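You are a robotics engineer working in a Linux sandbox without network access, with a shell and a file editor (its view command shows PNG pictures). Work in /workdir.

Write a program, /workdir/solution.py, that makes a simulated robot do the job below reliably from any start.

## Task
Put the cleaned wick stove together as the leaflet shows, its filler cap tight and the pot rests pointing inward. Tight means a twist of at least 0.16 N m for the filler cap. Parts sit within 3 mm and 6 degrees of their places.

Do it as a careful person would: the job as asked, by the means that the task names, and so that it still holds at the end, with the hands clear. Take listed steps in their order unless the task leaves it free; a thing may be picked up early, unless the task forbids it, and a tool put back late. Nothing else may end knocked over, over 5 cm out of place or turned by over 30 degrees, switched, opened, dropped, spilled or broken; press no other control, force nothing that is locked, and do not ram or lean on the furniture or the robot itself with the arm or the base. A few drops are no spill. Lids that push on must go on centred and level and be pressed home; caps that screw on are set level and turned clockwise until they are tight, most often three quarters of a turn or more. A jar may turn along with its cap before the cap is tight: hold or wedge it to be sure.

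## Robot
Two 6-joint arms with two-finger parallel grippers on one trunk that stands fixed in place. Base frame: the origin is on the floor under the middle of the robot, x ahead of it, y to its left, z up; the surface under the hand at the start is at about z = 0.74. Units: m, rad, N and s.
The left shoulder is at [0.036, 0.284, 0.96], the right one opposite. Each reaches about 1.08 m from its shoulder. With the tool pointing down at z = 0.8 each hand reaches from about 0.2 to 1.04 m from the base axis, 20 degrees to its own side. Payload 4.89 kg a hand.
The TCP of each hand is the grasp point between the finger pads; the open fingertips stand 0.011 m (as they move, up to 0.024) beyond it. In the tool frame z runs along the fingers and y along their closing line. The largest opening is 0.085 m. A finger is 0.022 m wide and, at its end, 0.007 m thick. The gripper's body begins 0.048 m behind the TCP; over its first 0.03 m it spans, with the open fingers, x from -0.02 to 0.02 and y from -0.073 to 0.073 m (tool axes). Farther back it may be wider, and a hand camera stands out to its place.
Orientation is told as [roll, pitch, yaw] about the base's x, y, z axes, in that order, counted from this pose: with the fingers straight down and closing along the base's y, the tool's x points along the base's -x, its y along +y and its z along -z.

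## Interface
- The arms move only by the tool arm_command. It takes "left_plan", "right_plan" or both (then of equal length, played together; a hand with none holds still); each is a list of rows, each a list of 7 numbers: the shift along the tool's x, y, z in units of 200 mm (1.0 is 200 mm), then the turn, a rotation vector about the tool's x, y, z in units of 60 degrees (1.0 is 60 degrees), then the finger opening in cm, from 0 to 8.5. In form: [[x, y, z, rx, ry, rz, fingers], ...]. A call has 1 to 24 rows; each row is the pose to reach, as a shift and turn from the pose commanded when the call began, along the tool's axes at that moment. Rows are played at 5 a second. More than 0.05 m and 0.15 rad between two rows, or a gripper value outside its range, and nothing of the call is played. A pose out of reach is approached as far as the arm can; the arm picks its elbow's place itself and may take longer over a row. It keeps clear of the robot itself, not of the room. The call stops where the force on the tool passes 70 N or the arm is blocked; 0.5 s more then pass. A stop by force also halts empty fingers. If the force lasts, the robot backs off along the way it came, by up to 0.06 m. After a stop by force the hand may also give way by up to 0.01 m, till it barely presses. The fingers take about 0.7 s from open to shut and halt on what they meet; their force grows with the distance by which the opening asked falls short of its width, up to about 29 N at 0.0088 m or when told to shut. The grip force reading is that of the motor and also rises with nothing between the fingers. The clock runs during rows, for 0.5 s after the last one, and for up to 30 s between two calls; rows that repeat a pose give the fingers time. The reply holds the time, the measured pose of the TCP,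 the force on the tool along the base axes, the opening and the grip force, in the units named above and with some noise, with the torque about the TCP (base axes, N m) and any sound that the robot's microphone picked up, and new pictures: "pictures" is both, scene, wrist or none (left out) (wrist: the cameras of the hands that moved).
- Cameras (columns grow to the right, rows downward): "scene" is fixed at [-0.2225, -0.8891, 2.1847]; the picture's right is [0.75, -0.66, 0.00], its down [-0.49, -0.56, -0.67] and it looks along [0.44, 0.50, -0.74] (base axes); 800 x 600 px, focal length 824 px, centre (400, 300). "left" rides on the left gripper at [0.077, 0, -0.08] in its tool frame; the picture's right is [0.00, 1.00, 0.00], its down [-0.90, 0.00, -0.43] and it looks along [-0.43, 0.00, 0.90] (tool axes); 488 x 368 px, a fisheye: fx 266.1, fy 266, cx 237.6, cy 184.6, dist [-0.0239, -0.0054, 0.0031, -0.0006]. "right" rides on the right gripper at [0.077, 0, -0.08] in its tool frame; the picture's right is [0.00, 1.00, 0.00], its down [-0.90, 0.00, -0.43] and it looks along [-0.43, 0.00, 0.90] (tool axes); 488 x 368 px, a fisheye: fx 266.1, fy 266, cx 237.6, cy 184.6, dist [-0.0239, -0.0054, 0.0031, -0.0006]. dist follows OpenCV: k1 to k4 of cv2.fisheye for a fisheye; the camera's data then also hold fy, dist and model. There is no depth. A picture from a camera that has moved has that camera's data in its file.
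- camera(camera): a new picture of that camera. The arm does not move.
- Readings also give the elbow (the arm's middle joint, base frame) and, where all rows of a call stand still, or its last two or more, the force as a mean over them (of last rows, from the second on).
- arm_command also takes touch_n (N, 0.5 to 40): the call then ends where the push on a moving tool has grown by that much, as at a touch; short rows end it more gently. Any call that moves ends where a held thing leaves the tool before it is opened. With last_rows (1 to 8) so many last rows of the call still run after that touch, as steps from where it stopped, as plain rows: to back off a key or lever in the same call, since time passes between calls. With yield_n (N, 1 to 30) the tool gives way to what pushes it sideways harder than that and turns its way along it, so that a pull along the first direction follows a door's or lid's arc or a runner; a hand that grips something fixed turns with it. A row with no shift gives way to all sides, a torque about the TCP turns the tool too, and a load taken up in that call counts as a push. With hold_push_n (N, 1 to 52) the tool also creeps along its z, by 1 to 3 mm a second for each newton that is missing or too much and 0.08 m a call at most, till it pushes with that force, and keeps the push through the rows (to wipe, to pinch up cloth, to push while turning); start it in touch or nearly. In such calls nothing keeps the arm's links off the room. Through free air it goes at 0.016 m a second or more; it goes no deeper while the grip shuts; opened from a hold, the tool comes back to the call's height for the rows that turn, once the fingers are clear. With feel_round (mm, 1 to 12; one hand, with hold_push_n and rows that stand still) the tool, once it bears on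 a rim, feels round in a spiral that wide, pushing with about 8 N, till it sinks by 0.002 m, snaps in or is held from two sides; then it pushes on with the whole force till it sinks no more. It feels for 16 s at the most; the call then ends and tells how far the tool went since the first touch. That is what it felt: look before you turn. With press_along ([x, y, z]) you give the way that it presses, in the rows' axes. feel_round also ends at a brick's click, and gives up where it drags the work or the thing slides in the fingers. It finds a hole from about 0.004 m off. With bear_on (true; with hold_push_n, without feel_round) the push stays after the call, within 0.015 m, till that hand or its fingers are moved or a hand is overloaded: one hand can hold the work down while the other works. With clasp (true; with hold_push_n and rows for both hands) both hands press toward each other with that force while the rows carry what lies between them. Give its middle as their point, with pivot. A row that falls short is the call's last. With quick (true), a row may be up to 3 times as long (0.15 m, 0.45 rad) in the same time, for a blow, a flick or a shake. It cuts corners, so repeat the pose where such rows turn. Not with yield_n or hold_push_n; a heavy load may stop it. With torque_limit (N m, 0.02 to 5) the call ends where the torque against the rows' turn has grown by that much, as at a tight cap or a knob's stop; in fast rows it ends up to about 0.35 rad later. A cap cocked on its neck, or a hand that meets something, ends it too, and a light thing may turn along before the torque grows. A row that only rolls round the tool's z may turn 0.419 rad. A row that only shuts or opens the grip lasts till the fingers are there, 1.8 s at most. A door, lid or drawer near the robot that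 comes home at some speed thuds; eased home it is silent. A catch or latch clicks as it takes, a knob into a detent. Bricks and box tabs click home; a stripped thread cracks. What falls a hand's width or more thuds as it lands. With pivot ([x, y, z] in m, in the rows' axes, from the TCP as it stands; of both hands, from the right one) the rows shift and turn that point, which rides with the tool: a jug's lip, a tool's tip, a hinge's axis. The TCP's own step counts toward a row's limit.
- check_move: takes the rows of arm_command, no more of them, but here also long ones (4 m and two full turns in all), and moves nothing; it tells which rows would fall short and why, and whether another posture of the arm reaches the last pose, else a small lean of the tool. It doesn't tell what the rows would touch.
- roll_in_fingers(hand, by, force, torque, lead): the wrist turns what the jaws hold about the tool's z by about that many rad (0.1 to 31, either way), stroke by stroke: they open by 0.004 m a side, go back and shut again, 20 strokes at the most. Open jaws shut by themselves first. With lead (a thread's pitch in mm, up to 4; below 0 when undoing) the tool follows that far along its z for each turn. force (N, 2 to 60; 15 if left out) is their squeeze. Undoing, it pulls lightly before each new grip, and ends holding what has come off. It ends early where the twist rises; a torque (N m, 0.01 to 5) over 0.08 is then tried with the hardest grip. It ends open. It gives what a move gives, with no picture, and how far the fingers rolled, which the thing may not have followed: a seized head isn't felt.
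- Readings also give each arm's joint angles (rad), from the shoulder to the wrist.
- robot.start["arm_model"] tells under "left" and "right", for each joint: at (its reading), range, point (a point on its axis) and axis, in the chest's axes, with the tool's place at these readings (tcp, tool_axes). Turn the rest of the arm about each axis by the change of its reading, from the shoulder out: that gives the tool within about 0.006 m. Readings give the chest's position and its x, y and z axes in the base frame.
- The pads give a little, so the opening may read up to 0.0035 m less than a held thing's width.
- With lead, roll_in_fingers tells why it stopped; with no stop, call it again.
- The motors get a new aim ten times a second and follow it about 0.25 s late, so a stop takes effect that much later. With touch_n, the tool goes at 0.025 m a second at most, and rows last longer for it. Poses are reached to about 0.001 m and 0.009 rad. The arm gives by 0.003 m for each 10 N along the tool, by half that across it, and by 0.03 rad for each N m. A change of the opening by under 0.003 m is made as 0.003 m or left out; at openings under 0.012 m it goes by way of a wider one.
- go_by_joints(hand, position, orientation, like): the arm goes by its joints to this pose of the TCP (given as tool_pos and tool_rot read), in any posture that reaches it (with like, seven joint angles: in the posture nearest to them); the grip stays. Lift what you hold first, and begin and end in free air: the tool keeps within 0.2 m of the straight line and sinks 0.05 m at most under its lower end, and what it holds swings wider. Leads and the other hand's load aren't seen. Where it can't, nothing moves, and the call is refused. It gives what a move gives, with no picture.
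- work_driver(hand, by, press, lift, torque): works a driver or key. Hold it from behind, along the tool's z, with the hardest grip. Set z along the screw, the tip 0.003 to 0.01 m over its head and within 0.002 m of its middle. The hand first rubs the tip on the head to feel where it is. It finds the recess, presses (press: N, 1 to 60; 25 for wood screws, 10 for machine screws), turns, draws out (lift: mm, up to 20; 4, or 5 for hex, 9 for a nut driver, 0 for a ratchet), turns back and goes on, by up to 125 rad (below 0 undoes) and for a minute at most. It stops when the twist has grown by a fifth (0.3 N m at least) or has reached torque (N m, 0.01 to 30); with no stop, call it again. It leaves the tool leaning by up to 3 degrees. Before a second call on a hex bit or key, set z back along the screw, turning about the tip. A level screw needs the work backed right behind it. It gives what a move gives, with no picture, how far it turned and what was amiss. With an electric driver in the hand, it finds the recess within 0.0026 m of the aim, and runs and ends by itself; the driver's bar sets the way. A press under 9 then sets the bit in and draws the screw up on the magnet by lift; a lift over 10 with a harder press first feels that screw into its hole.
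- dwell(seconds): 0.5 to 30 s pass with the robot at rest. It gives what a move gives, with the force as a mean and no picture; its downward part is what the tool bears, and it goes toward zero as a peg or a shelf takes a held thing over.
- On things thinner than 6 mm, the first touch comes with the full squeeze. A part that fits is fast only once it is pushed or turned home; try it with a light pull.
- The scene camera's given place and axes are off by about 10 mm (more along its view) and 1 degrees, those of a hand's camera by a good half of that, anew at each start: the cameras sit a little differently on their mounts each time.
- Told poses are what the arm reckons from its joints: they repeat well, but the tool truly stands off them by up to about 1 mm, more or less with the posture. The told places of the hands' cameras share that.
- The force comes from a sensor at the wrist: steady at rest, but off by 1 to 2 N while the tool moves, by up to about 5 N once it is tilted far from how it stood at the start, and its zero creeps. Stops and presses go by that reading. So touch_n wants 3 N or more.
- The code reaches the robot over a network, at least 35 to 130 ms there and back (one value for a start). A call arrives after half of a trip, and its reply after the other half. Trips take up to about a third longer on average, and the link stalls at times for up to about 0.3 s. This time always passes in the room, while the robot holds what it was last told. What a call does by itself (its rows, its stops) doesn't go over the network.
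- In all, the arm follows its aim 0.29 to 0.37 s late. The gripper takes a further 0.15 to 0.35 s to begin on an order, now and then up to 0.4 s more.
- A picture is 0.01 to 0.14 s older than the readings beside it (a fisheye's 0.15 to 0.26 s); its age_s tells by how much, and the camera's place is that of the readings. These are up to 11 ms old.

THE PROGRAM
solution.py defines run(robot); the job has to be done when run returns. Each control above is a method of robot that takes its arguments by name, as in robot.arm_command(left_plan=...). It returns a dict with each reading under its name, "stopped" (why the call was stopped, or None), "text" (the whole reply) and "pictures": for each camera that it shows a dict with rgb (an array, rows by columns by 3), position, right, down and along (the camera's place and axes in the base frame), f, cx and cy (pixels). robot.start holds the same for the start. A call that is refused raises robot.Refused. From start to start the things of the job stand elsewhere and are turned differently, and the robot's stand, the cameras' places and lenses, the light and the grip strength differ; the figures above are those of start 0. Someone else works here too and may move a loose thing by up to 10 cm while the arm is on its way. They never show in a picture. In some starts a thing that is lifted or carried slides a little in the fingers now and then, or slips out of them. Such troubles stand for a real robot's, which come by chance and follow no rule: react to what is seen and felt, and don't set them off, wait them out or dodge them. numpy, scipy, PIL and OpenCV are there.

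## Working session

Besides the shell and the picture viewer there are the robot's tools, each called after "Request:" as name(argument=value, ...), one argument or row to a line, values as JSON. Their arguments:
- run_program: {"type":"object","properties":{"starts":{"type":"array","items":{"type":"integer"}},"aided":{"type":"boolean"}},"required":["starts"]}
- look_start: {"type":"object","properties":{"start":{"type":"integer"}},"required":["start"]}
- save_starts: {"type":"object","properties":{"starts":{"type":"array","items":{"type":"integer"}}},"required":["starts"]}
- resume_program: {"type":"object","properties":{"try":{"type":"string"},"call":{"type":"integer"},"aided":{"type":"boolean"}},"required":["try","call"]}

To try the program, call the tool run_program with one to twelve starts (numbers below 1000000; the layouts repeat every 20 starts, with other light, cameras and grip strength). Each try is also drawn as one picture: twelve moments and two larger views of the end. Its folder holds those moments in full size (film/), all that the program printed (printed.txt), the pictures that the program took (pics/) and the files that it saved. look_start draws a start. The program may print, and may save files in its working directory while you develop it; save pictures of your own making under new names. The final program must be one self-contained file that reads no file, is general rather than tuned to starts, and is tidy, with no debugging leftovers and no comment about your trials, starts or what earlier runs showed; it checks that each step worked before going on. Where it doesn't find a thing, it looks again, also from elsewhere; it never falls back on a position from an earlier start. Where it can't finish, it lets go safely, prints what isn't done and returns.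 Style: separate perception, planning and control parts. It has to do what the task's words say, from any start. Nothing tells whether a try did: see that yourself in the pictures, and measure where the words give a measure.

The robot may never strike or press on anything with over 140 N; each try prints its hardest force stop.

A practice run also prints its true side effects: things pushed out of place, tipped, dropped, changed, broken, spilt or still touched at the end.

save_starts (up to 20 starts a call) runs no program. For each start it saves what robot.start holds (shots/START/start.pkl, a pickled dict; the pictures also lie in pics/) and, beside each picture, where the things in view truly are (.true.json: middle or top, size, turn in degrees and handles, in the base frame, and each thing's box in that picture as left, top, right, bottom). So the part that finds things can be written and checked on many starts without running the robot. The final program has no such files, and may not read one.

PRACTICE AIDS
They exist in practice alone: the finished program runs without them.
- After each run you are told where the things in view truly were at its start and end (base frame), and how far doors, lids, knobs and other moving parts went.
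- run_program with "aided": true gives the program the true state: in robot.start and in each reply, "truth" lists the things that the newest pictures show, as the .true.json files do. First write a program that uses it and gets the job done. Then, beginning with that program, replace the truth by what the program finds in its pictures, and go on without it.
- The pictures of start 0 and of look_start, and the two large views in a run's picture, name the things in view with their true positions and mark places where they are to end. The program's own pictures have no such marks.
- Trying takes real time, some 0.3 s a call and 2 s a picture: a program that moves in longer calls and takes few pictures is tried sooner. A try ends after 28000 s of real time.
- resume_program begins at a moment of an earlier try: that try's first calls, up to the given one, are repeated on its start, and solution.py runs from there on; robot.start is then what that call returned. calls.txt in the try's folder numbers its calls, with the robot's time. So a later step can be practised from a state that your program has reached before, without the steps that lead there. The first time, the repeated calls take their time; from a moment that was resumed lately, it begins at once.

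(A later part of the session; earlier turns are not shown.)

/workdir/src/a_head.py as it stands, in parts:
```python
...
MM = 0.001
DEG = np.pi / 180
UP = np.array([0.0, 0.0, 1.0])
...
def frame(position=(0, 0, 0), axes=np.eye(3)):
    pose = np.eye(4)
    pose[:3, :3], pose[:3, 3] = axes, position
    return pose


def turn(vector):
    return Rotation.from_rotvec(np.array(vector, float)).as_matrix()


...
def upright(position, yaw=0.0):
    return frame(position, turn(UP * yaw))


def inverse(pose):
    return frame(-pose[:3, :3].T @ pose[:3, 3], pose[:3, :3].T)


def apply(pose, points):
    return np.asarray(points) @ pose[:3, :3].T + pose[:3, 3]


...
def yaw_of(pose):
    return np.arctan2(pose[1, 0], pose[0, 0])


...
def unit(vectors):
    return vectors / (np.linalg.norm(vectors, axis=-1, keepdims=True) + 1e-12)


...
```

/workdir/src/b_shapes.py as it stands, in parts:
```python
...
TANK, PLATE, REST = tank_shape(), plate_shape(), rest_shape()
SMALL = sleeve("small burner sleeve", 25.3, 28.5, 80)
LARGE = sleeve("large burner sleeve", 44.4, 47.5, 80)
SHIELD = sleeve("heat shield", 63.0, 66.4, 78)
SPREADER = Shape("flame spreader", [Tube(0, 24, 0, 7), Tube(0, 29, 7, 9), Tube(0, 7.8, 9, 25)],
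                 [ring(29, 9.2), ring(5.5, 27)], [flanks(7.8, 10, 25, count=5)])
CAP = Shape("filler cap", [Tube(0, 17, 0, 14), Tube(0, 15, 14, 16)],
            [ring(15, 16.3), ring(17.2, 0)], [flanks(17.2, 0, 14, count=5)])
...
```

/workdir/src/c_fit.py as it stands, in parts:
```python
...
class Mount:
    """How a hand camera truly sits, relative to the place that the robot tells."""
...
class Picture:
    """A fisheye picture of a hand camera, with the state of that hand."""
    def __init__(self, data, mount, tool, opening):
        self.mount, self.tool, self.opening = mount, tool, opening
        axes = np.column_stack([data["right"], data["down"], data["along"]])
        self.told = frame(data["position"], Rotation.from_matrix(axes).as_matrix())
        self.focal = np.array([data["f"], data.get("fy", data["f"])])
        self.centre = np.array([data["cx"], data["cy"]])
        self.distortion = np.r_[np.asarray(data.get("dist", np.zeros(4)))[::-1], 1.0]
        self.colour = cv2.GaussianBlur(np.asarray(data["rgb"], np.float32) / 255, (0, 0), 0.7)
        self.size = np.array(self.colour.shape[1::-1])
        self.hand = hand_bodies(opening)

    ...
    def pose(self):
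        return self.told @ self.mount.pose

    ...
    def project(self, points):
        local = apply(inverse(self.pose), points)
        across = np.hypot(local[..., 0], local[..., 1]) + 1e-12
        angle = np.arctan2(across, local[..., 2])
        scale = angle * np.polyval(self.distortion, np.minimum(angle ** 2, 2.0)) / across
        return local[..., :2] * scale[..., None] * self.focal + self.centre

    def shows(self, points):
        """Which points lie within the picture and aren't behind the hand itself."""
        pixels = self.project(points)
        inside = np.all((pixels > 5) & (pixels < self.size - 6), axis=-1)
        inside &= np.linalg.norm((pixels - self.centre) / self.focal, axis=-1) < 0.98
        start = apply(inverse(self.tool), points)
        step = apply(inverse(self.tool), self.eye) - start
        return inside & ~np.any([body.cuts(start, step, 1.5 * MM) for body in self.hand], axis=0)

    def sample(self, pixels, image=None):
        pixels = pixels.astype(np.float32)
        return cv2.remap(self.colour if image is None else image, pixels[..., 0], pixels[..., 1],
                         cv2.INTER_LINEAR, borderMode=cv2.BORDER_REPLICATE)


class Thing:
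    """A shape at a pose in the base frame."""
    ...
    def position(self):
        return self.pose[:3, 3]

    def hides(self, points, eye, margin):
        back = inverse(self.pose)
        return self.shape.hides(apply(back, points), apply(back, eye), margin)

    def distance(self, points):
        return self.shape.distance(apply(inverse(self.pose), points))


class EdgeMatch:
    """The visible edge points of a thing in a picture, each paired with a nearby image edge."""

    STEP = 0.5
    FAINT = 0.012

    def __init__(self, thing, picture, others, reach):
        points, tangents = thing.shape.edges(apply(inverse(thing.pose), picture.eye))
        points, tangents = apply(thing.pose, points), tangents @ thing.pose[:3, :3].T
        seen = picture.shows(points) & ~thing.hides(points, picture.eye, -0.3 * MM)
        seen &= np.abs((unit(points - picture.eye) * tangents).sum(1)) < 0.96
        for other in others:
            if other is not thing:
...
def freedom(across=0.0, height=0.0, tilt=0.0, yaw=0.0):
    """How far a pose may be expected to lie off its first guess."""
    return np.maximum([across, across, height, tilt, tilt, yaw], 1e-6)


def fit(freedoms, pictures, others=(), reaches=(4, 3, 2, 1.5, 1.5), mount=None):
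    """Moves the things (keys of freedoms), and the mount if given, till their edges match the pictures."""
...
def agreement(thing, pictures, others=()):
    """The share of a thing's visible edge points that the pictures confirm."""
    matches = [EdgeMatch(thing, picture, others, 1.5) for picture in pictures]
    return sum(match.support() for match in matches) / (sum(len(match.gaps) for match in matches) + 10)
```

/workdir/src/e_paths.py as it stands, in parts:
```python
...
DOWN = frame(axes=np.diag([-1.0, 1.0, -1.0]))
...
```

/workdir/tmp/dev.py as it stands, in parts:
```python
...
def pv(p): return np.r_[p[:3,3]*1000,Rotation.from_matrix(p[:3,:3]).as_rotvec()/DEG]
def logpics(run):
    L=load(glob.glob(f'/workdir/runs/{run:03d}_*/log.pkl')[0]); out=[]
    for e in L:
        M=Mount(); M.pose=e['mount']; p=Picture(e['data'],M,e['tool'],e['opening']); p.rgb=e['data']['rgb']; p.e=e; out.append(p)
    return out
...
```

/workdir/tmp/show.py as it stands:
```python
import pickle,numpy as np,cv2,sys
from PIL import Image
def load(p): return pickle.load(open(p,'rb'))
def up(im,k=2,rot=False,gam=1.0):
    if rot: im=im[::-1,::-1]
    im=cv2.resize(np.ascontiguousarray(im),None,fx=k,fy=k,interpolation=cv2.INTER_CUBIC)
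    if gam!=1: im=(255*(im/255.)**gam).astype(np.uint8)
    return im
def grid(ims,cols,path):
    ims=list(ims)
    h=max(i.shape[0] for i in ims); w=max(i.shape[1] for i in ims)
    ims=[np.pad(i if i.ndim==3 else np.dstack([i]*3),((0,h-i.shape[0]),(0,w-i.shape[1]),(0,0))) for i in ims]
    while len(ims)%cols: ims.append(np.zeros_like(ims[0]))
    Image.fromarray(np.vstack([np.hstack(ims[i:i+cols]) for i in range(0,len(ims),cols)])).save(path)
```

Request:
run_program(
  starts=[0,1,2,3,4,5,6,7,8,9],
  aided=true,
)

```text
start 0: the program ran to its end; ended at 68 s after 44 calls; force stops 0; side effects: none; picture: runs/014_start0/film.png
truly, at the start (base frame, m): stove tank middle [0.611, -0.013, 0.842], turned -90.0 degrees; small burner sleeve middle [0.533, -0.22, 0.784], turned 180.0 degrees; large burner sleeve middle [0.665, -0.238, 0.784], turned 180.0 degrees; flame spreader middle [0.394, -0.27, 0.753], turned -114.0 degrees; heat shield middle [0.66, -0.382, 0.783], turned 180.0 degrees; top plate middle [0.615, 0.329, 0.752], turned -80.0 degrees; pot rest middle [0.534, 0.185, 0.757], turned 2.0 degrees; pot rest middle [0.615, 0.188, 0.757], turned 2.0 degrees; pot rest middle [0.697, 0.19, 0.757], turned 2.0 degrees; filler cap middle [0.525, -0.425, 0.752], turned 180.0 degrees; orange tray middle [0.615, -0.32, 0.747], turned -90.0 degrees; brown tray middle [0.614, 0.296, 0.747], turned -88.0 degrees
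truly, at the end (base frame, m): stove tank middle [0.611, -0.013, 0.842], turned -90.0 degrees; small burner sleeve middle [0.533, -0.22, 0.784], turned 180.0 degrees; large burner sleeve middle [0.665, -0.238, 0.784], turned 180.0 degrees; flame spreader middle [0.394, -0.27, 0.753], turned -114.0 degrees; heat shield middle [0.66, -0.382, 0.783], turned 180.0 degrees; top plate middle [0.615, 0.329, 0.752], turned -80.0 degrees; pot rest middle [0.534, 0.185, 0.757], turned 2.0 degrees; pot rest middle [0.615, 0.188, 0.757], turned 2.0 degrees; pot rest middle [0.697, 0.19, 0.757], turned 2.0 degrees; filler cap middle [0.525, -0.425, 0.752], turned 180.0 degrees
None
None

start 1: the program ran to its end; ended at 69 s after 44 calls; force stops 0; side effects: none; picture: runs/014_start1/film.png
truly, at the start (base frame, m): stove tank middle [0.678, 0.176, 0.842], turned -89.0 degrees; small burner sleeve middle [0.583, -0.02, 0.784], turned 180.0 degrees; large burner sleeve middle [0.715, -0.038, 0.784], turned 180.0 degrees; flame spreader middle [0.469, -0.062, 0.753], turned -87.0 degrees; heat shield middle [0.71, -0.182, 0.783], turned 180.0 degrees; top plate middle [0.67, 0.525, 0.752], turned -86.0 degrees; pot rest middle [0.574, 0.389, 0.757], turned -4.0 degrees; pot rest middle [0.656, 0.384, 0.757], turned -4.0 degrees; pot rest middle [0.738, 0.378, 0.757], turned -4.0 degrees; filler cap middle [0.59, -0.204, 0.752], turned -163.0 degrees; orange tray middle [0.665, -0.12, 0.747], turned -90.0 degrees; brown tray middle [0.665, 0.492, 0.747], turned -94.0 degrees
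truly, at the end (base frame, m): stove tank middle [0.61, 0.168, 0.842], turned -89.0 degrees; small burner sleeve middle [0.583, -0.02, 0.784], turned 180.0 degrees; large burner sleeve middle [0.715, -0.038, 0.784], turned 180.0 degrees; flame spreader middle [0.469, -0.062, 0.753], turned -87.0 degrees; heat shield middle [0.71, -0.182, 0.783], turned 180.0 degrees; top plate middle [0.67, 0.525, 0.752], turned -86.0 degrees; pot rest middle [0.574, 0.389, 0.757], turned -4.0 degrees; pot rest middle [0.656, 0.384, 0.757], turned -4.0 degrees; pot rest middle [0.738, 0.378, 0.757], turned -4.0 degrees; filler cap middle [0.59, -0.204, 0.752], turned -163.0 degrees
None
None

start 2: the program ran to its end; ended at 68 s after 44 calls; force stops 0; side effects: none; picture: runs/014_start2/film.png
truly, at the start (base frame, m): stove tank middle [0.654, 0.086, 0.842], turned -95.0 degrees; small burner sleeve middle [0.583, -0.12, 0.784], turned 180.0 degrees; large burner sleeve middle [0.715, -0.138, 0.784], turned 180.0 degrees; flame spreader middle [0.466, -0.178, 0.753], turned -94.0 degrees; heat shield middle [0.71, -0.282, 0.783], turned 180.0 degrees; top plate middle [0.667, 0.423, 0.752], turned -82.0 degrees; pot rest middle [0.581, 0.282, 0.757], turned 0.0 degrees; pot rest middle [0.663, 0.282, 0.757], turned 0.0 degrees; pot rest middle [0.745, 0.282, 0.757], turned 0.0 degrees; filler cap middle [0.602, -0.331, 0.752], turned -165.0 degrees; orange tray middle [0.665, -0.22, 0.747], turned -90.0 degrees; brown tray middle [0.665, 0.39, 0.747], turned -90.0 degrees
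truly, at the end (base frame, m): stove tank middle [0.654, 0.086, 0.842], turned -95.0 degrees; small burner sleeve middle [0.583, -0.12, 0.784], turned 180.0 degrees; large burner sleeve middle [0.715, -0.138, 0.784], turned 180.0 degrees; flame spreader middle [0.466, -0.178, 0.753], turned -94.0 degrees; heat shield middle [0.71, -0.282, 0.783], turned 180.0 degrees; top plate middle [0.667, 0.423, 0.752], turned -82.0 degrees; pot rest middle [0.581, 0.282, 0.757], turned 0.0 degrees; pot rest middle [0.663, 0.282, 0.757], turned 0.0 degrees; pot rest middle [0.745, 0.282, 0.757], turned 0.0 degrees; filler cap middle [0.602, -0.331, 0.752], turned -165.0 degrees
None
None

start 3: the program ran to its end; ended at 66 s after 44 calls; force stops 0; side effects: none; picture: runs/014_start3/film.png
truly, at the start (base frame, m): stove tank middle [0.612, 0.088, 0.842], turned -88.0 degrees; small burner sleeve middle [0.533, -0.12, 0.784], turned 180.0 degrees; large burner sleeve middle [0.665, -0.138, 0.784], turned 180.0 degrees; flame spreader middle [0.354, -0.147, 0.753], turned 68.0 degrees; heat shield middle [0.66, -0.282, 0.783], turned 180.0 degrees; top plate middle [0.622, 0.42, 0.752], turned -83.0 degrees; pot rest middle [0.533, 0.281, 0.757], turned -1.0 degrees; pot rest middle [0.615, 0.279, 0.757], turned -1.0 degrees; pot rest middle [0.697, 0.277, 0.757], turned -1.0 degrees; filler cap middle [0.525, -0.325, 0.752], turned 180.0 degrees; orange tray middle [0.615, -0.22, 0.747], turned -90.0 degrees; brown tray middle [0.619, 0.387, 0.747], turned -91.0 degrees; stove leaflet middle [0.901, 0.338, 0.873], turned -85.0 degrees
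truly, at the end (base frame, m): stove tank middle [0.612, 0.088, 0.842], turned -88.0 degrees; small burner sleeve middle [0.533, -0.12, 0.784], turned 180.0 degrees; large burner sleeve middle [0.665, -0.138, 0.784], turned 180.0 degrees; flame spreader middle [0.354, -0.147, 0.753], turned 68.0 degrees; heat shield middle [0.66, -0.282, 0.783], turned 180.0 degrees; top plate middle [0.622, 0.42, 0.752], turned -83.0 degrees; pot rest middle [0.533, 0.281, 0.757], turned -1.0 degrees; pot rest middle [0.615, 0.279, 0.757], turned -1.0 degrees; pot rest middle [0.697, 0.277, 0.757], turned -1.0 degrees; filler cap middle [0.525, -0.325, 0.752], turned 180.0 degrees
None
None

start 4: the program ran to its end; ended at 68 s after 44 calls; force stops 0; side effects: none; picture: runs/014_start4/film.png
truly, at the start (base frame, m): stove tank middle [0.592, 0.033, 0.842], turned -87.0 degrees; small burner sleeve middle [0.533, -0.17, 0.784], turned 180.0 degrees; large burner sleeve middle [0.665, -0.188, 0.784], turned 180.0 degrees; flame spreader middle [0.359, -0.217, 0.753], turned 178.0 degrees; heat shield middle [0.663, -0.341, 0.783], turned -62.0 degrees; top plate middle [0.631, 0.371, 0.752], turned 77.0 degrees; pot rest middle [0.535, 0.234, 0.757], turned -179.0 degrees; pot rest middle [0.609, 0.229, 0.757], turned -4.0 degrees; pot rest middle [0.691, 0.224, 0.757], turned -4.0 degrees; filler cap middle [0.545, -0.356, 0.752], turned -13.0 degrees; orange tray middle [0.615, -0.27, 0.747], turned -90.0 degrees; brown tray middle [0.618, 0.337, 0.747], turned -94.0 degrees; stove leaflet middle [0.89, 0.352, 0.873], turned -89.0 degrees
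truly, at the end (base frame, m): stove tank middle [0.592, 0.033, 0.842], turned -87.0 degrees; small burner sleeve middle [0.533, -0.17, 0.784], turned 180.0 degrees; large burner sleeve middle [0.665, -0.188, 0.784], turned 180.0 degrees; flame spreader middle [0.359, -0.217, 0.753], turned 178.0 degrees; heat shield middle [0.663, -0.341, 0.783], turned -62.0 degrees; top plate middle [0.631, 0.371, 0.752], turned 77.0 degrees; pot rest middle [0.535, 0.234, 0.757], turned -179.0 degrees; pot rest middle [0.609, 0.229, 0.757], turned -4.0 degrees; pot rest middle [0.691, 0.224, 0.757], turned -4.0 degrees; filler cap middle [0.545, -0.356, 0.752], turned -13.0 degrees
None
None

start 5: the program ran to its end; ended at 71 s after 44 calls; force stops 0; side effects: none; picture: runs/014_start5/film.png
truly, at the start (base frame, m): stove tank middle [0.672, 0.035, 0.842], turned -88.0 degrees; small burner sleeve middle [0.583, -0.166, 0.784], turned -179.0 degrees; large burner sleeve middle [0.716, -0.183, 0.784], turned -179.0 degrees; flame spreader middle [0.484, -0.179, 0.753], turned 79.0 degrees; heat shield middle [0.712, -0.327, 0.783], turned -179.0 degrees; top plate middle [0.667, 0.373, 0.752], turned -82.0 degrees; pot rest middle [0.581, 0.232, 0.757], turned 0.0 degrees; pot rest middle [0.663, 0.232, 0.757], turned 0.0 degrees; pot rest middle [0.745, 0.232, 0.757], turned 0.0 degrees; filler cap middle [0.577, -0.371, 0.752], turned -179.0 degrees; orange tray middle [0.666, -0.265, 0.747], turned -89.0 degrees; brown tray middle [0.665, 0.34, 0.747], turned -90.0 degrees
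truly, at the end (base frame, m): stove tank middle [0.672, 0.035, 0.842], turned -88.0 degrees; small burner sleeve middle [0.583, -0.166, 0.784], turned -179.0 degrees; large burner sleeve middle [0.716, -0.183, 0.784], turned -179.0 degrees; flame spreader middle [0.484, -0.179, 0.753], turned 79.0 degrees; heat shield middle [0.712, -0.327, 0.783], turned -179.0 degrees; top plate middle [0.667, 0.373, 0.752], turned -82.0 degrees; pot rest middle [0.581, 0.232, 0.757], turned 0.0 degrees; pot rest middle [0.663, 0.232, 0.757], turned 0.0 degrees; pot rest middle [0.745, 0.232, 0.757], turned 0.0 degrees; filler cap middle [0.577, -0.371, 0.752], turned -179.0 degrees
None
None

start 6: the program ran to its end; ended at 72 s after 44 calls; force stops 0; side effects: none; picture: runs/014_start6/film.png
truly, at the start (base frame, m): stove tank middle [0.593, 0.09, 0.842], turned -86.0 degrees; small burner sleeve middle [0.533, -0.12, 0.784], turned 180.0 degrees; large burner sleeve middle [0.665, -0.138, 0.784], turned 180.0 degrees; flame spreader middle [0.376, -0.194, 0.753], turned 93.0 degrees; heat shield middle [0.66, -0.282, 0.783], turned 180.0 degrees; top plate middle [0.617, 0.423, 0.752], turned -82.0 degrees; pot rest middle [0.531, 0.282, 0.757], turned 0.0 degrees; pot rest middle [0.613, 0.282, 0.757], turned 0.0 degrees; pot rest middle [0.695, 0.282, 0.757], turned 0.0 degrees; filler cap middle [0.556, -0.3, 0.752], turned 94.0 degrees; brown tray middle [0.615, 0.39, 0.747], turned -90.0 degrees; orange tray middle [0.615, -0.22, 0.747], turned -90.0 degrees; stove leaflet middle [0.901, 0.367, 0.873], turned -87.0 degrees
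truly, at the end (base frame, m): stove tank middle [0.593, 0.09, 0.842], turned -86.0 degrees; small burner sleeve middle [0.533, -0.12, 0.784], turned 180.0 degrees; large burner sleeve middle [0.665, -0.138, 0.784], turned 180.0 degrees; flame spreader middle [0.376, -0.194, 0.753], turned 93.0 degrees; heat shield middle [0.66, -0.282, 0.783], turned 180.0 degrees; top plate middle [0.617, 0.423, 0.752], turned -82.0 degrees; pot rest middle [0.531, 0.282, 0.757], turned 0.0 degrees; pot rest middle [0.613, 0.282, 0.757], turned 0.0 degrees; pot rest middle [0.695, 0.282, 0.757], turned 0.0 degrees; filler cap middle [0.556, -0.3, 0.752], turned 94.0 degrees
None
None

start 7: the program ran to its end; ended at 68 s after 44 calls; force stops 0; side effects: none; picture: runs/014_start7/film.png
truly, at the start (base frame, m): stove tank middle [0.619, 0.068, 0.842], turned -90.0 degrees; small burner sleeve middle [0.533, -0.12, 0.784], turned 180.0 degrees; large burner sleeve middle [0.7, -0.143, 0.784], turned -98.0 degrees; flame spreader middle [0.539, -0.194, 0.757], turned 93.0 degrees; heat shield middle [0.66, -0.282, 0.783], turned 180.0 degrees; top plate middle [0.627, 0.417, 0.752], turned -85.0 degrees; pot rest middle [0.532, 0.281, 0.757], turned -3.0 degrees; pot rest middle [0.614, 0.276, 0.757], turned -3.0 degrees; pot rest middle [0.696, 0.271, 0.757], turned -3.0 degrees; filler cap middle [0.547, -0.342, 0.752], turned 107.0 degrees; brown tray middle [0.622, 0.383, 0.747], turned -93.0 degrees; orange tray middle [0.615, -0.22, 0.747], turned -90.0 degrees; stove leaflet middle [0.907, 0.428, 0.873], turned -89.0 degrees
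truly, at the end (base frame, m): stove tank middle [0.619, 0.068, 0.842], turned -90.0 degrees; small burner sleeve middle [0.533, -0.12, 0.784], turned 180.0 degrees; large burner sleeve middle [0.7, -0.143, 0.784], turned -98.0 degrees; flame spreader middle [0.539, -0.194, 0.757], turned 93.0 degrees; heat shield middle [0.66, -0.282, 0.783], turned 180.0 degrees; top plate middle [0.627, 0.417, 0.752], turned -85.0 degrees; pot rest middle [0.532, 0.281, 0.757], turned -3.0 degrees; pot rest middle [0.614, 0.276, 0.757], turned -3.0 degrees; pot rest middle [0.696, 0.271, 0.757], turned -3.0 degrees; filler cap middle [0.547, -0.342, 0.752], turned 107.0 degrees
None
None

start 8: the program ran to its end; ended at 67 s after 44 calls; force stops 0; side effects: none; picture: runs/014_start8/film.png
truly, at the start (base frame, m): stove tank middle [0.606, 0.134, 0.842], turned -85.0 degrees; small burner sleeve middle [0.533, -0.07, 0.784], turned 180.0 degrees; large burner sleeve middle [0.665, -0.088, 0.784], turned 180.0 degrees; flame spreader middle [0.435, -0.095, 0.753], turned -151.0 degrees; heat shield middle [0.659, -0.251, 0.783], turned 98.0 degrees; top plate middle [0.62, 0.475, 0.752], turned -82.0 degrees; pot rest middle [0.533, 0.334, 0.757], turned 0.0 degrees; pot rest middle [0.615, 0.334, 0.757], turned 0.0 degrees; pot rest middle [0.697, 0.333, 0.757], turned 0.0 degrees; filler cap middle [0.525, -0.275, 0.752], turned 180.0 degrees; brown tray middle [0.617, 0.442, 0.747], turned -90.0 degrees; orange tray middle [0.615, -0.17, 0.747], turned -90.0 degrees; stove leaflet middle [0.917, 0.41, 0.873], turned -90.0 degrees
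truly, at the end (base frame, m): stove tank middle [0.606, 0.134, 0.842], turned -85.0 degrees; small burner sleeve middle [0.533, -0.07, 0.784], turned 180.0 degrees; large burner sleeve middle [0.665, -0.088, 0.784], turned 180.0 degrees; flame spreader middle [0.435, -0.095, 0.753], turned -151.0 degrees; heat shield middle [0.659, -0.251, 0.783], turned 98.0 degrees; top plate middle [0.62, 0.475, 0.752], turned -82.0 degrees; pot rest middle [0.533, 0.334, 0.757], turned 0.0 degrees; pot rest middle [0.615, 0.334, 0.757], turned 0.0 degrees; pot rest middle [0.697, 0.333, 0.757], turned 0.0 degrees; filler cap middle [0.525, -0.275, 0.752], turned 180.0 degrees
None
None

start 9: the program ran to its end; ended at 73 s after 44 calls; force stops 0; side effects: none; picture: runs/014_start9/film.png
truly, at the start (base frame, m): stove tank middle [0.624, 0.088, 0.842], turned -88.0 degrees; small burner sleeve middle [0.533, -0.12, 0.784], turned 180.0 degrees; large burner sleeve middle [0.665, -0.138, 0.784], turned 180.0 degrees; flame spreader middle [0.385, -0.212, 0.753], turned 95.0 degrees; heat shield middle [0.66, -0.282, 0.783], turned 180.0 degrees; top plate middle [0.617, 0.423, 0.752], turned -82.0 degrees; pot rest middle [0.531, 0.282, 0.757], turned 0.0 degrees; pot rest middle [0.613, 0.282, 0.757], turned 0.0 degrees; pot rest middle [0.695, 0.282, 0.757], turned 0.0 degrees; filler cap middle [0.539, -0.297, 0.752], turned -45.0 degrees; orange tray middle [0.615, -0.22, 0.747], turned -90.0 degrees; brown tray middle [0.615, 0.39, 0.747], turned -90.0 degrees; stove leaflet middle [0.868, 0.352, 0.873], turned -91.0 degrees
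truly, at the end (base frame, m): stove tank middle [0.624, 0.088, 0.842], turned -88.0 degrees; small burner sleeve middle [0.533, -0.12, 0.784], turned 180.0 degrees; large burner sleeve middle [0.665, -0.138, 0.784], turned 180.0 degrees; flame spreader middle [0.385, -0.212, 0.753], turned 95.0 degrees; heat shield middle [0.66, -0.282, 0.783], turned 180.0 degrees; top plate middle [0.617, 0.423, 0.752], turned -82.0 degrees; pot rest middle [0.531, 0.282, 0.757], turned 0.0 degrees; pot rest middle [0.613, 0.282, 0.757], turned 0.0 degrees; pot rest middle [0.695, 0.282, 0.757], turned 0.0 degrees; filler cap middle [0.539, -0.297, 0.752], turned -45.0 degrees
None
None
```

```bash
cd /workdir; python3 - <<'EOF'
exec(open('tmp/dev.py').read())
L=load('runs/014_start1/log.pkl')
for e in L: print(e['tag'],e['side'],pv(e['tool']@DOWN)[:3],[t['centre'] for t in e['truth'] if t['name']=='stove tank'])
ims=[]
for s in (1,7):
    L=load(f'runs/014_start{s}/log.pkl')
    ims+=[up(e['data']['rgb'],1,True,0.8) for e in (L[0],L[1],L[5],L[10],L[12],L[17])]
grid(ims,3,'tmp/a.png')
EOF
```

```text
survey left [ 440.1  380.7 1059.7] [[0.678, 0.176, 0.842]]
survey left [ 620.   380.1 1060.2] [[0.678, 0.176, 0.842]]
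survey left [ 619.6  150.1 1060.3] [[0.678, 0.176, 0.842]]
survey left [ 440.2  150.7 1060.4] [[0.678, 0.176, 0.842]]
calib left [ 643.3  175.  1018.3] [[0.61, 0.168, 0.842]]
calib left [ 643.2  167.4 1019.4] [[0.61, 0.168, 0.842]]
calib left [ 592.7  138.9 1018.9] [[0.61, 0.168, 0.842]]
calib left [541.3 225.6 995.6] [[0.61, 0.168, 0.842]]
calib left [ 597.7  200.7 1017.8] [[0.61, 0.168, 0.842]]
calib left [ 632.7  194.1 1019. ] [[0.61, 0.168, 0.842]]
survey right [ 440.3 -280.5 1058.5] [[0.61, 0.168, 0.842]]
survey right [ 620.  -278.7 1060.3] [[0.61, 0.168, 0.842]]
survey right [ 619.1  -50.4 1060.7] [[0.61, 0.168, 0.842]]
survey right [ 439.7  -49.6 1059.5] [[0.61, 0.168, 0.842]]
calib right [ 574.9  167.6 1018.4] [[0.61, 0.168, 0.842]]
calib right [ 621.3  167.6 1018.8] [[0.61, 0.168, 0.842]]
calib right [ 591.8  198.3 1019.5] [[0.61, 0.168, 0.842]]
calib right [541.5 109.7 994.8] [[0.61, 0.168, 0.842]]
calib right [ 597.7  135.3 1018.6] [[0.61, 0.168, 0.842]]
calib right [ 632.7  141.  1018.4] [[0.61, 0.168, 0.842]]
```

View /workdir/tmp/a.png

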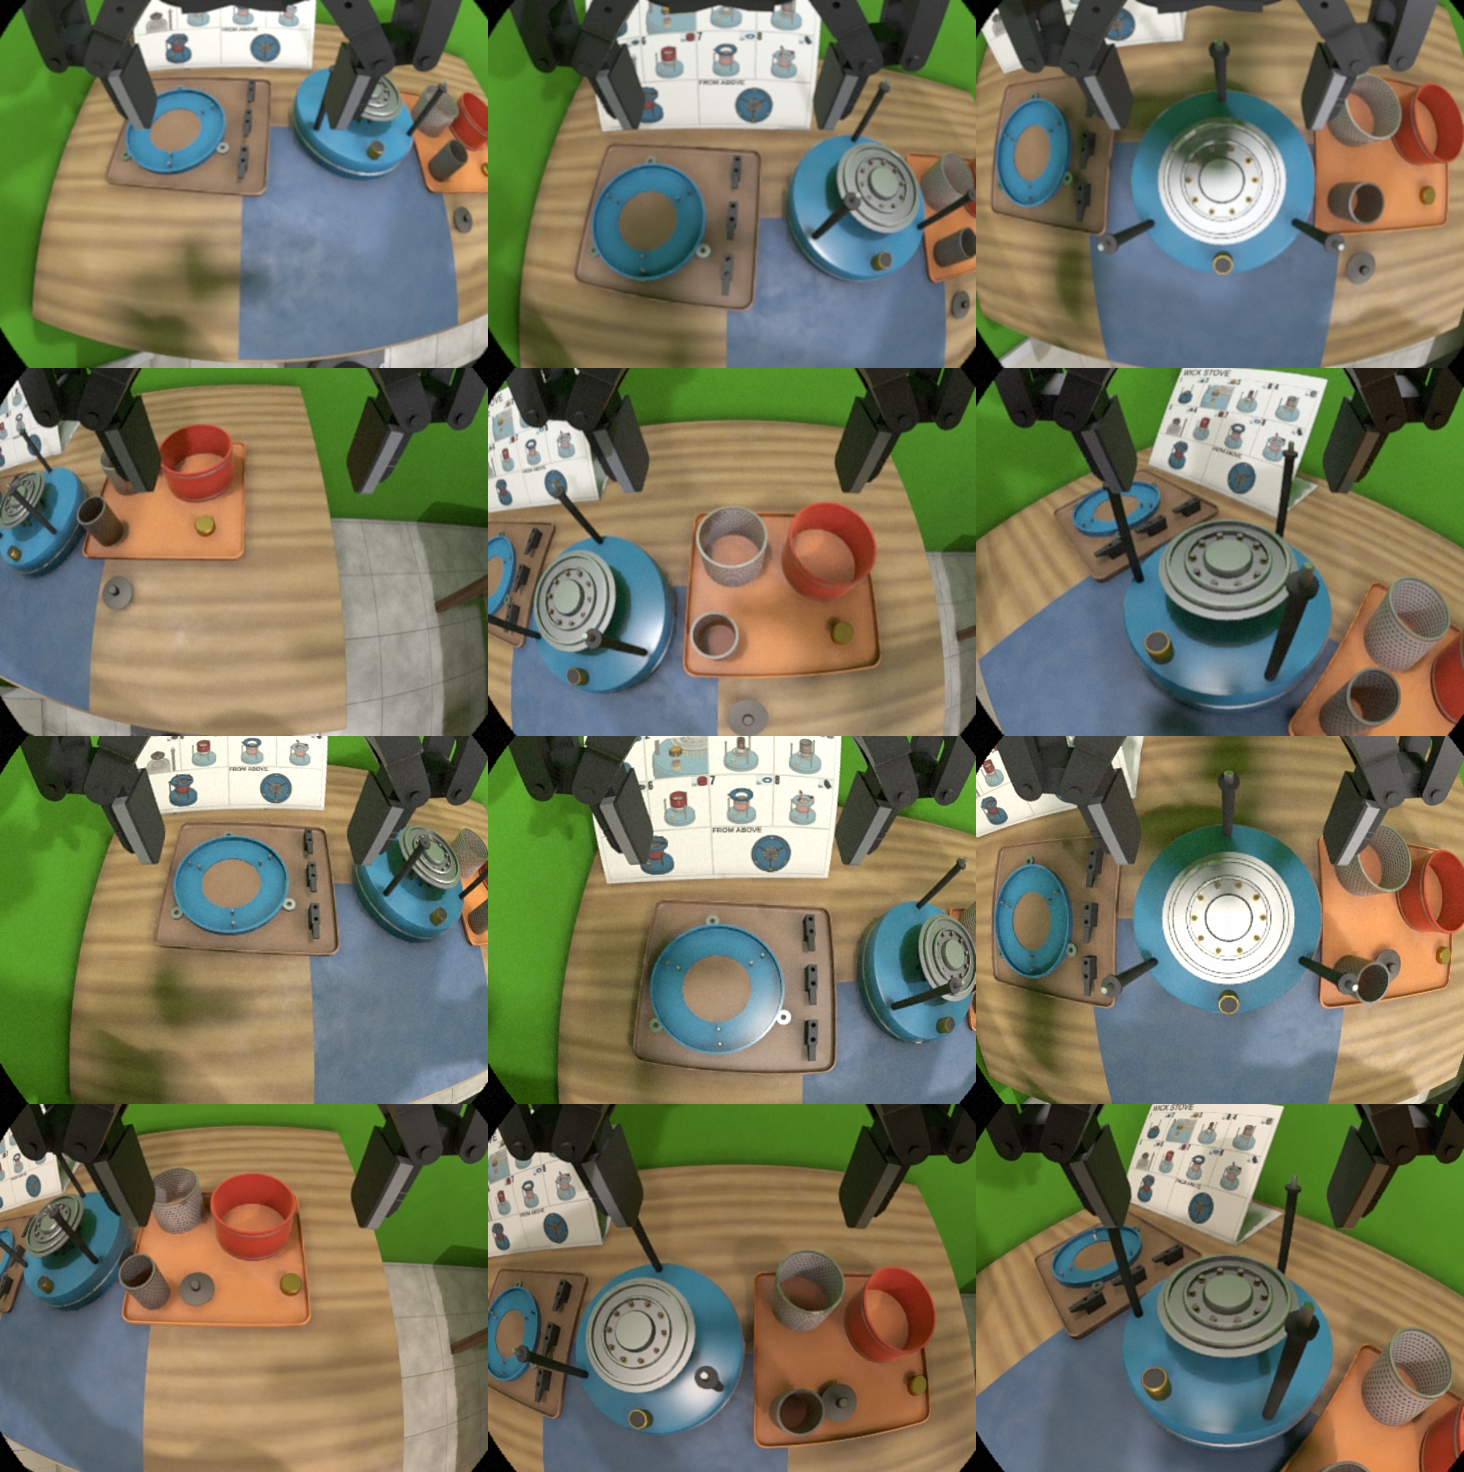

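```bash
cd /workdir; python3 - <<'EOF'
s=open('src/c_fit.py').read()
s=s.replace('''    def shows(self, points):''','''    def rays(self, pixels):
        """Unit vectors, in the base's axes, toward what the pixels show."""
        plane = (pixels - self.centre) / self.focal
        angle = reach = np.linalg.norm(plane, axis=-1, keepdims=True)
        for _ in range(3):
            angle = reach / np.polyval(self.distortion, angle ** 2)
        return np.concatenate([unit(plane) * np.sin(angle), np.cos(angle)], -1) @ self.pose[:3, :3].T

    def shows(self, points):''')
s=s.replace('''        self.colour = cv2.GaussianBlur(np.asarray(data["rgb"], np.float32) / 255, (0, 0), 0.7)
''','''        self.colour = cv2.GaussianBlur(np.sqrt(np.asarray(data["rgb"], np.float32) / 255 + 0.02), (0, 0), 0.7)
''')
s=s.replace("FAINT = 0.012","FAINT = 0.009")
open('src/c_fit.py','w').write(s)
EOF
cat > src/d_search.py <<'EOF'
def pairs(vectors):
    """The six different products of a vector's components."""
    return vectors[..., [0, 1, 2, 0, 0, 1]] * vectors[..., [0, 1, 2, 1, 2, 2]]


def grain(picture):
    """For each pixel: which directions in space would run along its edge, and whether it shows the room."""
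    dx, dy = (cv2.Sobel(picture.colour, cv2.CV_32F, *order, scale=1 / 8) for order in ((1, 0), (0, 1)))
    xx, yy, xy = (cv2.GaussianBlur((a * b).sum(2), (0, 0), 1.4) for a, b in ((dx, dx), (dy, dy), (dx, dy)))
    strength = np.hypot(xx - yy, 2 * xy) / (xx + yy + 0.016 ** 2)
    angle = np.arctan2(2 * xy, xx - yy)[..., None] / 2
    rays = picture.rays(np.dstack(np.meshgrid(*map(np.arange, picture.size))))
    along = unit(np.gradient(rays, axis=0) * np.cos(angle) - np.gradient(rays, axis=1) * np.sin(angle))
    clear = picture.shows(picture.eye + 0.3 * rays.reshape(-1, 3)).reshape(strength.shape)
    tensor = (pairs(along) - pairs(np.cross(rays, along))) * [1, 1, 1, 2, 2, 2] * (strength * clear)[..., None]
    return np.dstack([tensor, clear]).astype(np.float32)


class Search:
    """Finds things anywhere in a patch of the table by the edges on which several pictures agree."""

    CELL = 3 * MM
    BORDER = 42

    def __init__(self, pictures, low, high):
        self.pictures, self.grains = pictures, [grain(picture) for picture in pictures]
        self.low = np.array(low[:2])
        self.count = ((np.array(high[:2]) - self.low) / self.CELL).astype(int)
        cells = np.dstack(np.meshgrid(*(np.arange(-self.BORDER, n + self.BORDER) for n in self.count), indexing="ij"))
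        self.places = self.low + cells * self.CELL
        self.levels = {}

    def _level(self, index):
        if index not in self.levels:
            points = np.dstack([self.places, np.full(self.places.shape[:2], index * self.CELL)])
            total = sum(picture.sample(picture.project(points), image)
                        for picture, image in zip(self.pictures, self.grains))
            self.levels[index] = np.moveaxis(total[..., :6] / (total[..., 6:] + 0.7), 2, 0).copy()
        return self.levels[index]

    def _scores(self, shape, axes, height):
        eye = axes.T @ [-0.1, 0.0, 0.4]
        seen = np.flatnonzero(~shape.hides(shape.points, eye, -0.3 * MM))
        seen = seen[np.linspace(0, len(seen) - 1, min(len(seen), 64)).astype(int)]
        cells = np.round((shape.points[seen] @ axes.T + UP * height) / self.CELL).astype(int)
        total = np.zeros(self.count, np.float32)
        for (i, j, k), weights in zip(cells + [self.BORDER, self.BORDER, 0], pairs(shape.tangents[seen] @ axes.T)):
            level = self._level(k)[:, i:i + self.count[0], j:j + self.count[1]]
            for channel in np.flatnonzero(np.abs(weights) > 0.05):
                total += np.float32(weights[channel]) * level[channel]
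        return total / len(seen)

    def guesses(self, shape, stances, others, count):
        """The likeliest poses that leave room for the other things; a stance is a pair of axes and height."""
        best, chosen = np.full(self.count, -1, np.float32), np.zeros(self.count, int)
        for index, stance in enumerate(stances):
            scores = self._scores(shape, *stance)
            chosen[scores > best] = index
            best = np.maximum(best, scores)
        peaks = np.argwhere(best == cv2.dilate(best, np.ones((5, 5))))
        found = []
        for cell in sorted(map(tuple, peaks), key=lambda cell: -best[cell])[:30 * count]:
            axes, height = stances[chosen[cell]]
            thing = Thing(shape, frame(np.r_[self.low + np.array(cell) * self.CELL, height], axes))
            thing.score = best[cell]
            if len(found) < count and not thing.overlaps(others):
                found.append(thing)
        return found


EOF
python3 - <<'EOF'
s=open('/workdir/src/c_fit.py').read()
s=s.replace('''        return self.shape.distance(apply(inverse(self.pose), points))
''','''        return self.shape.distance(apply(inverse(self.pose), points))

    def overlaps(self, others):
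        mine = apply(self.pose, self.shape.points)
        return any(np.mean(other.distance(mine) < 0.5 * MM) > 0.15 for other in others)
''')
s=s.replace('''        return cv2.remap(self.colour if image is None else image, pixels[..., 0], pixels[..., 1],
                         cv2.INTER_LINEAR, borderMode=cv2.BORDER_REPLICATE)''','''        return cv2.remap(self.colour if image is None else image, pixels[..., 0], pixels[..., 1],
                         cv2.INTER_LINEAR if image is None else cv2.INTER_NEAREST, borderMode=cv2.BORDER_REPLICATE)''')
open('/workdir/src/c_fit.py','w').write(s)
EOF
cat > tmp/t_search.py <<'EOF'
exec(open('/workdir/tmp/dev.py').read())
import time
def pics(run,start):
    L=load(f'/workdir/runs/{run:03d}_start{start}/log.pkl'); M={'left':Mount(),'right':Mount()}; out=[]
    for e in L:
        p=Picture(e['data'],M[e['side']],e['tool'],e['opening']); p.e=e; p.rgb=e['data']['rgb']; out.append(p)
    return out,M
def truthof(P,name):
    out=[]
    for p in P:
        for t in p.e['truth']:
            if t['name']==name and not any(np.linalg.norm(np.array(t['centre'])-o['centre'])<0.003 for o in out): out.append(t)
    return out
def stances(yaws,heights): return [(turn(UP*y),h) for y in yaws for h in heights]
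if __name__=='__main__':
  for s in map(int,sys.argv[1:]):
    P,M=pics(14,s); print('start',s)
    t0=time.time(); V=P[10:14]; S=Search(V,(0.35,-0.2),(0.9,0.35))
    G=S.guesses(TANK,stances(np.arange(0,360,6)*DEG,[0.74]),[],3)
    for g in G:
        fit({g:freedom(0.01,0.01,0,5*DEG)},V,(),(6,4,3,2,1.5)); print('  tank %.2f %.2f'%(g.score,agreement(g,V)),pv(g.pose),'%.1fs'%(time.time()-t0))
    tank=G[0]
    for side,C in (('right',P[14:20]),('left',P[4:10])):
        fit({tank:freedom(0.01,0.01,0,3*DEG)},C,(),(12,10,8,6,4,3,2,1.5,1.5),M[side]); print('  ',side,pv(tank.pose),pv(M[side].pose),np.array([agreement(tank,[c]) for c in C]))
    print('   truth',truthof(P[10:],'stove tank')[0]['centre'],truthof(P[10:],'stove tank')[0]['yaw']+90)
    known=[tank]
    for V,shapes,lo,hi in ((P[10:14],[SHIELD,LARGE,SMALL,SPREADER,CAP],(0.25,-0.55),(0.9,0.15)),(P[:4],[PLATE,REST,REST,REST],(0.25,0.05),(0.9,0.7))):
        S=Search(V,lo,hi)
        for sh in shapes:
            t0=time.time()
            yaws={PLATE:np.arange(0,120,4),REST:np.arange(0,360,10)}.get(sh,np.zeros(1))*DEG
            G=S.guesses(sh,stances(yaws,[0.7405,0.7445]),known,5)
            for g in G:
                fit({g:freedom(0.005,0.002,0,6*DEG*(len(yaws)>1))},V,known,(4,3,2,1.5)); g.ag=agreement(g,V,known)
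            G.sort(key=lambda g:-g.ag); T=truthof(P,sh.name)
            err=lambda g: min(np.linalg.norm(g.position[:2]-t['centre'][:2]) for t in T)*1000
            print(f'   {sh.name:20s}',' '.join('(%.2f %.2f %3.0f)'%(g.score,g.ag,err(g)) for g in G),'z %.1f yaw %.0f'%(G[0].position[2]*1000,yaw_of(G[0].pose)/DEG),'%.1fs'%(time.time()-t0))
            known.append(G[0])
EOF
python3 tmp/t_search.py 0 1 7
```

```text
start 0
  tank 0.47 0.66 [615.66  -9.91 736.67  -0.    -0.     0.32] 1.4s
  tank 0.21 0.21 [582.65 241.75 739.83   0.    -0.   -94.68] 1.5s
  tank 0.21 0.22 [576.94 215.64 747.82   0.     0.   -98.91] 1.5s
   right [612.39 -13.78 740.74  -0.    -0.     0.17] [-3.09 -0.13 -6.31  0.38 -0.16  0.3 ] [0.84 0.8  0.82 0.8  0.82 0.82]
   left [611.26 -13.68 740.79  -0.    -0.     0.08] [-0.41 -0.65 -2.7  -0.18  0.22  0.02] [0.77 0.69 0.74 0.7  0.73 0.72]
   truth [0.611, -0.013, 0.842] 0.0
   heat shield          (0.55 0.70   2) (0.22 0.24 128) (0.21 0.23 130) (0.23 0.22 122) (0.21 0.22 150) z 743.4 yaw 0 0.4s
   large burner sleeve  (0.56 0.83   2) (0.26 0.20 152) (0.25 0.19 164) (0.22 0.17 144) (0.26 0.14 135) z 744.9 yaw 0 0.3s
   small burner sleeve  (0.62 0.73   2) (0.23 0.17 116) (0.23 0.16 128) (0.23 0.14 172) (0.23 0.12 245) z 744.3 yaw 0 0.3s
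   flame spreader       (0.51 0.77   1) (0.22 0.32 255) (0.34 0.31 206) (0.25 0.19 282) (0.30 0.19 314) z 740.1 yaw 0 0.3s
   filler cap           (0.53 0.74   3) (0.32 0.36 237) (0.24 0.31  35) (0.25 0.29 291) (0.31 0.10 205) z 742.9 yaw 0 0.3s
   top plate            (0.49 0.45  10) (0.22 0.17  37) (0.22 0.16  41) (0.22 0.14  60) (0.22 0.14  56) z 744.0 yaw 95 1.0s
   pot rest             (0.32 0.67  12) (0.29 0.42  11) (0.28 0.24 221) (0.29 0.19 128) (0.29 0.19 143) z 742.0 yaw 1 0.6s
   pot rest             (0.28 0.24 221) (0.29 0.19 128) (0.29 0.19 143) (0.27 0.18 175) (0.28 0.18 162) z 740.5 yaw -91 0.6s
   pot rest             (0.27 0.19 118) (0.29 0.19 128) (0.29 0.19 143) (0.27 0.18 175) (0.28 0.18 162) z 741.0 yaw -86 0.6s
start 1
  tank 0.34 0.39 [ 607.74  164.24  742.47   -0.      0.   -104.74] 1.3s
  tank 0.19 0.14 [ 694.03 -193.75  728.18    0.     -0.    164.54] 1.4s
  tank 0.18 0.12 [ 691.12 -176.38  735.89   -0.     -0.   -178.8 ] 1.5s
   right [ 609.27  167.58  740.21   -0.     -0.   -108.6 ] [-0.1  -1.63  6.33 -0.02  0.68 -0.22] [0.49 0.26 0.54 0.48 0.54 0.47]
   left [ 610.08  167.79  741.03   -0.     -0.   -112.6 ] [-2.68 -2.98 -8.01 -0.12 -0.49 -0.57] [0.49 0.48 0.54 0.43 0.55 0.47]
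   truth [0.61, 0.168, 0.842] 1.0
   heat shield          (0.56 0.64   1) (0.19 0.24 132) (0.20 0.19 145) (0.19 0.18 129) (0.18 0.16 191) z 742.5 yaw 0 0.4s
   large burner sleeve  (0.49 0.69   1) (0.29 0.25 145) (0.21 0.16 161) (0.23 0.14 135) (0.19 0.14 163) z 743.7 yaw -0 0.3s
   small burner sleeve  (0.59 0.68   1) (0.25 0.24 114) (0.21 0.19 122) (0.21 0.13 193) (0.26 0.09 233) z 743.2 yaw -0 0.2s
   flame spreader       (0.52 0.70   1) (0.20 0.35 259) (0.23 0.24 199) (0.30 0.22 294) (0.24 0.17 176) z 740.2 yaw 0 0.3s
   filler cap           (0.59 0.68   0) (0.25 0.32 220) (0.24 0.28  61) (0.21 0.14 157) (0.28 0.13 184) z 744.6 yaw 0 0.2s
   top plate            (0.46 0.43   9) (0.24 0.16  50) (0.24 0.16  55) (0.22 0.16  45) (0.23 0.15  35) z 741.8 yaw 41 1.0s
   pot rest             (0.28 0.35 231) (0.27 0.24 195) (0.31 0.24  98) (0.30 0.20 123) (0.29 0.20 134) z 740.3 yaw 177 0.7s
   pot rest             (0.26 0.53  14) (0.27 0.24 195) (0.31 0.24  98) (0.30 0.20 123) (0.29 0.20 134) z 741.9 yaw -5 0.6s
   pot rest             (0.27 0.24 195) (0.31 0.24  98) (0.26 0.21  86) (0.30 0.20 123) (0.29 0.20 134) z 744.8 yaw 132 0.6s
start 7
  tank 0.36 0.35 [617.95  80.13 745.83  -0.    -0.     5.94] 1.3s
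  tank 0.35 0.36 [616.19  64.12 748.15  -0.    -0.   -75.13] 1.4s
  tank 0.19 0.18 [ 569.81  286.15  740.19   -0.      0.   -114.83] 1.5s
   right [615.99  75.61 739.84  -0.     0.     1.44] [-2.29 -4.98 -0.69 -0.12  1.16  0.01] [0.3  0.39 0.31 0.31 0.26 0.28]
   left [618.47  68.37 740.06  -0.     0.     0.23] [ 3.74 -0.94  3.01  0.19 -0.19  0.05] [0.81 0.79 0.82 0.77 0.81 0.8 ]
   truth [0.619, 0.068, 0.842] 0.0
   heat shield          (0.51 0.53   6) (0.18 0.20 161) (0.19 0.19 152) (0.19 0.15 172) (0.17 0.14 223) z 750.8 yaw 0 0.4s
   large burner sleeve  (0.40 0.56   7) (0.20 0.17 185) (0.19 0.16 204) (0.25 0.13 155) (0.20 0.06 154) z 754.3 yaw 0 0.4s
   small burner sleeve  (0.51 0.64   7) (0.19 0.16 360) (0.23 0.14 170) (0.19 0.13 190) (0.19 0.13 380) z 754.0 yaw 0 0.3s
   flame spreader       (0.51 0.67   7) (0.29 0.27 151) (0.22 0.21 152) (0.37 0.08  80) (0.18 0.07 185) z 750.2 yaw 0 0.3s
   filler cap           (0.52 0.59   5) (0.26 0.29 262) (0.23 0.24 139) (0.32 0.23 224) (0.24 0.20  51) z 747.0 yaw 0 0.3s
   top plate            (0.50 0.71  12) (0.22 0.20  41) (0.24 0.16  56) (0.23 0.16  37) (0.22 0.14  34) z 744.7 yaw 5 1.0s
   pot rest             (0.27 0.70  11) (0.30 0.69  11) (0.26 0.28 265) (0.28 0.25 107) (0.27 0.25 107) z 743.5 yaw -3 0.6s
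   pot rest             (0.30 0.69  11) (0.26 0.28 265) (0.26 0.25 245) (0.28 0.25 107) (0.27 0.25 107) z 742.8 yaw -3 0.6s
   pot rest             (0.26 0.28 265) (0.26 0.27 119) (0.26 0.25 245) (0.28 0.25 107) (0.27 0.25 107) z 744.6 yaw -89 0.6s
```

```bash
cd /workdir; python3 - <<'EOF'
exec(open('tmp/dev.py').read())
Q=logpics(12); p=Q[16]; q=logpics(10)[0]
ims=[]
for pic in (q,Q[10]):
    T=upright([0.619,0.387,0.7405],-1*DEG); row=[]
    for z in (0.014,):
        xs=np.arange(-0.16,0.16,0.0005); ys=np.arange(-0.175,0.175,0.0005)
        G=np.dstack(np.meshgrid(xs[::-1],ys[::-1],indexing='ij')+(np.full((len(xs),len(ys)),z),)) if isinstance(np.meshgrid(xs,ys),tuple) else np.dstack(list(np.meshgrid(xs[::-1],ys[::-1],indexing='ij'))+[np.full((len(xs),len(ys)),z)])
        im=(pic.sample(pic.project(apply(T,G)))*255).clip(0,255).astype(np.uint8)
        for v in (0.135,-0.135,0.13,-0.13):
            r=int((0.16-v)/0.0005); im[r,::8]=(255,0,255)
        for v in (0.15,-0.15,0.145,-0.145):
            c=int((0.175-v)/0.0005); im[::8,c]=(255,0,255)
        ims.append(im)
grid(ims,2,'tmp/a.png')
EOF
```

```text
(no output)
```

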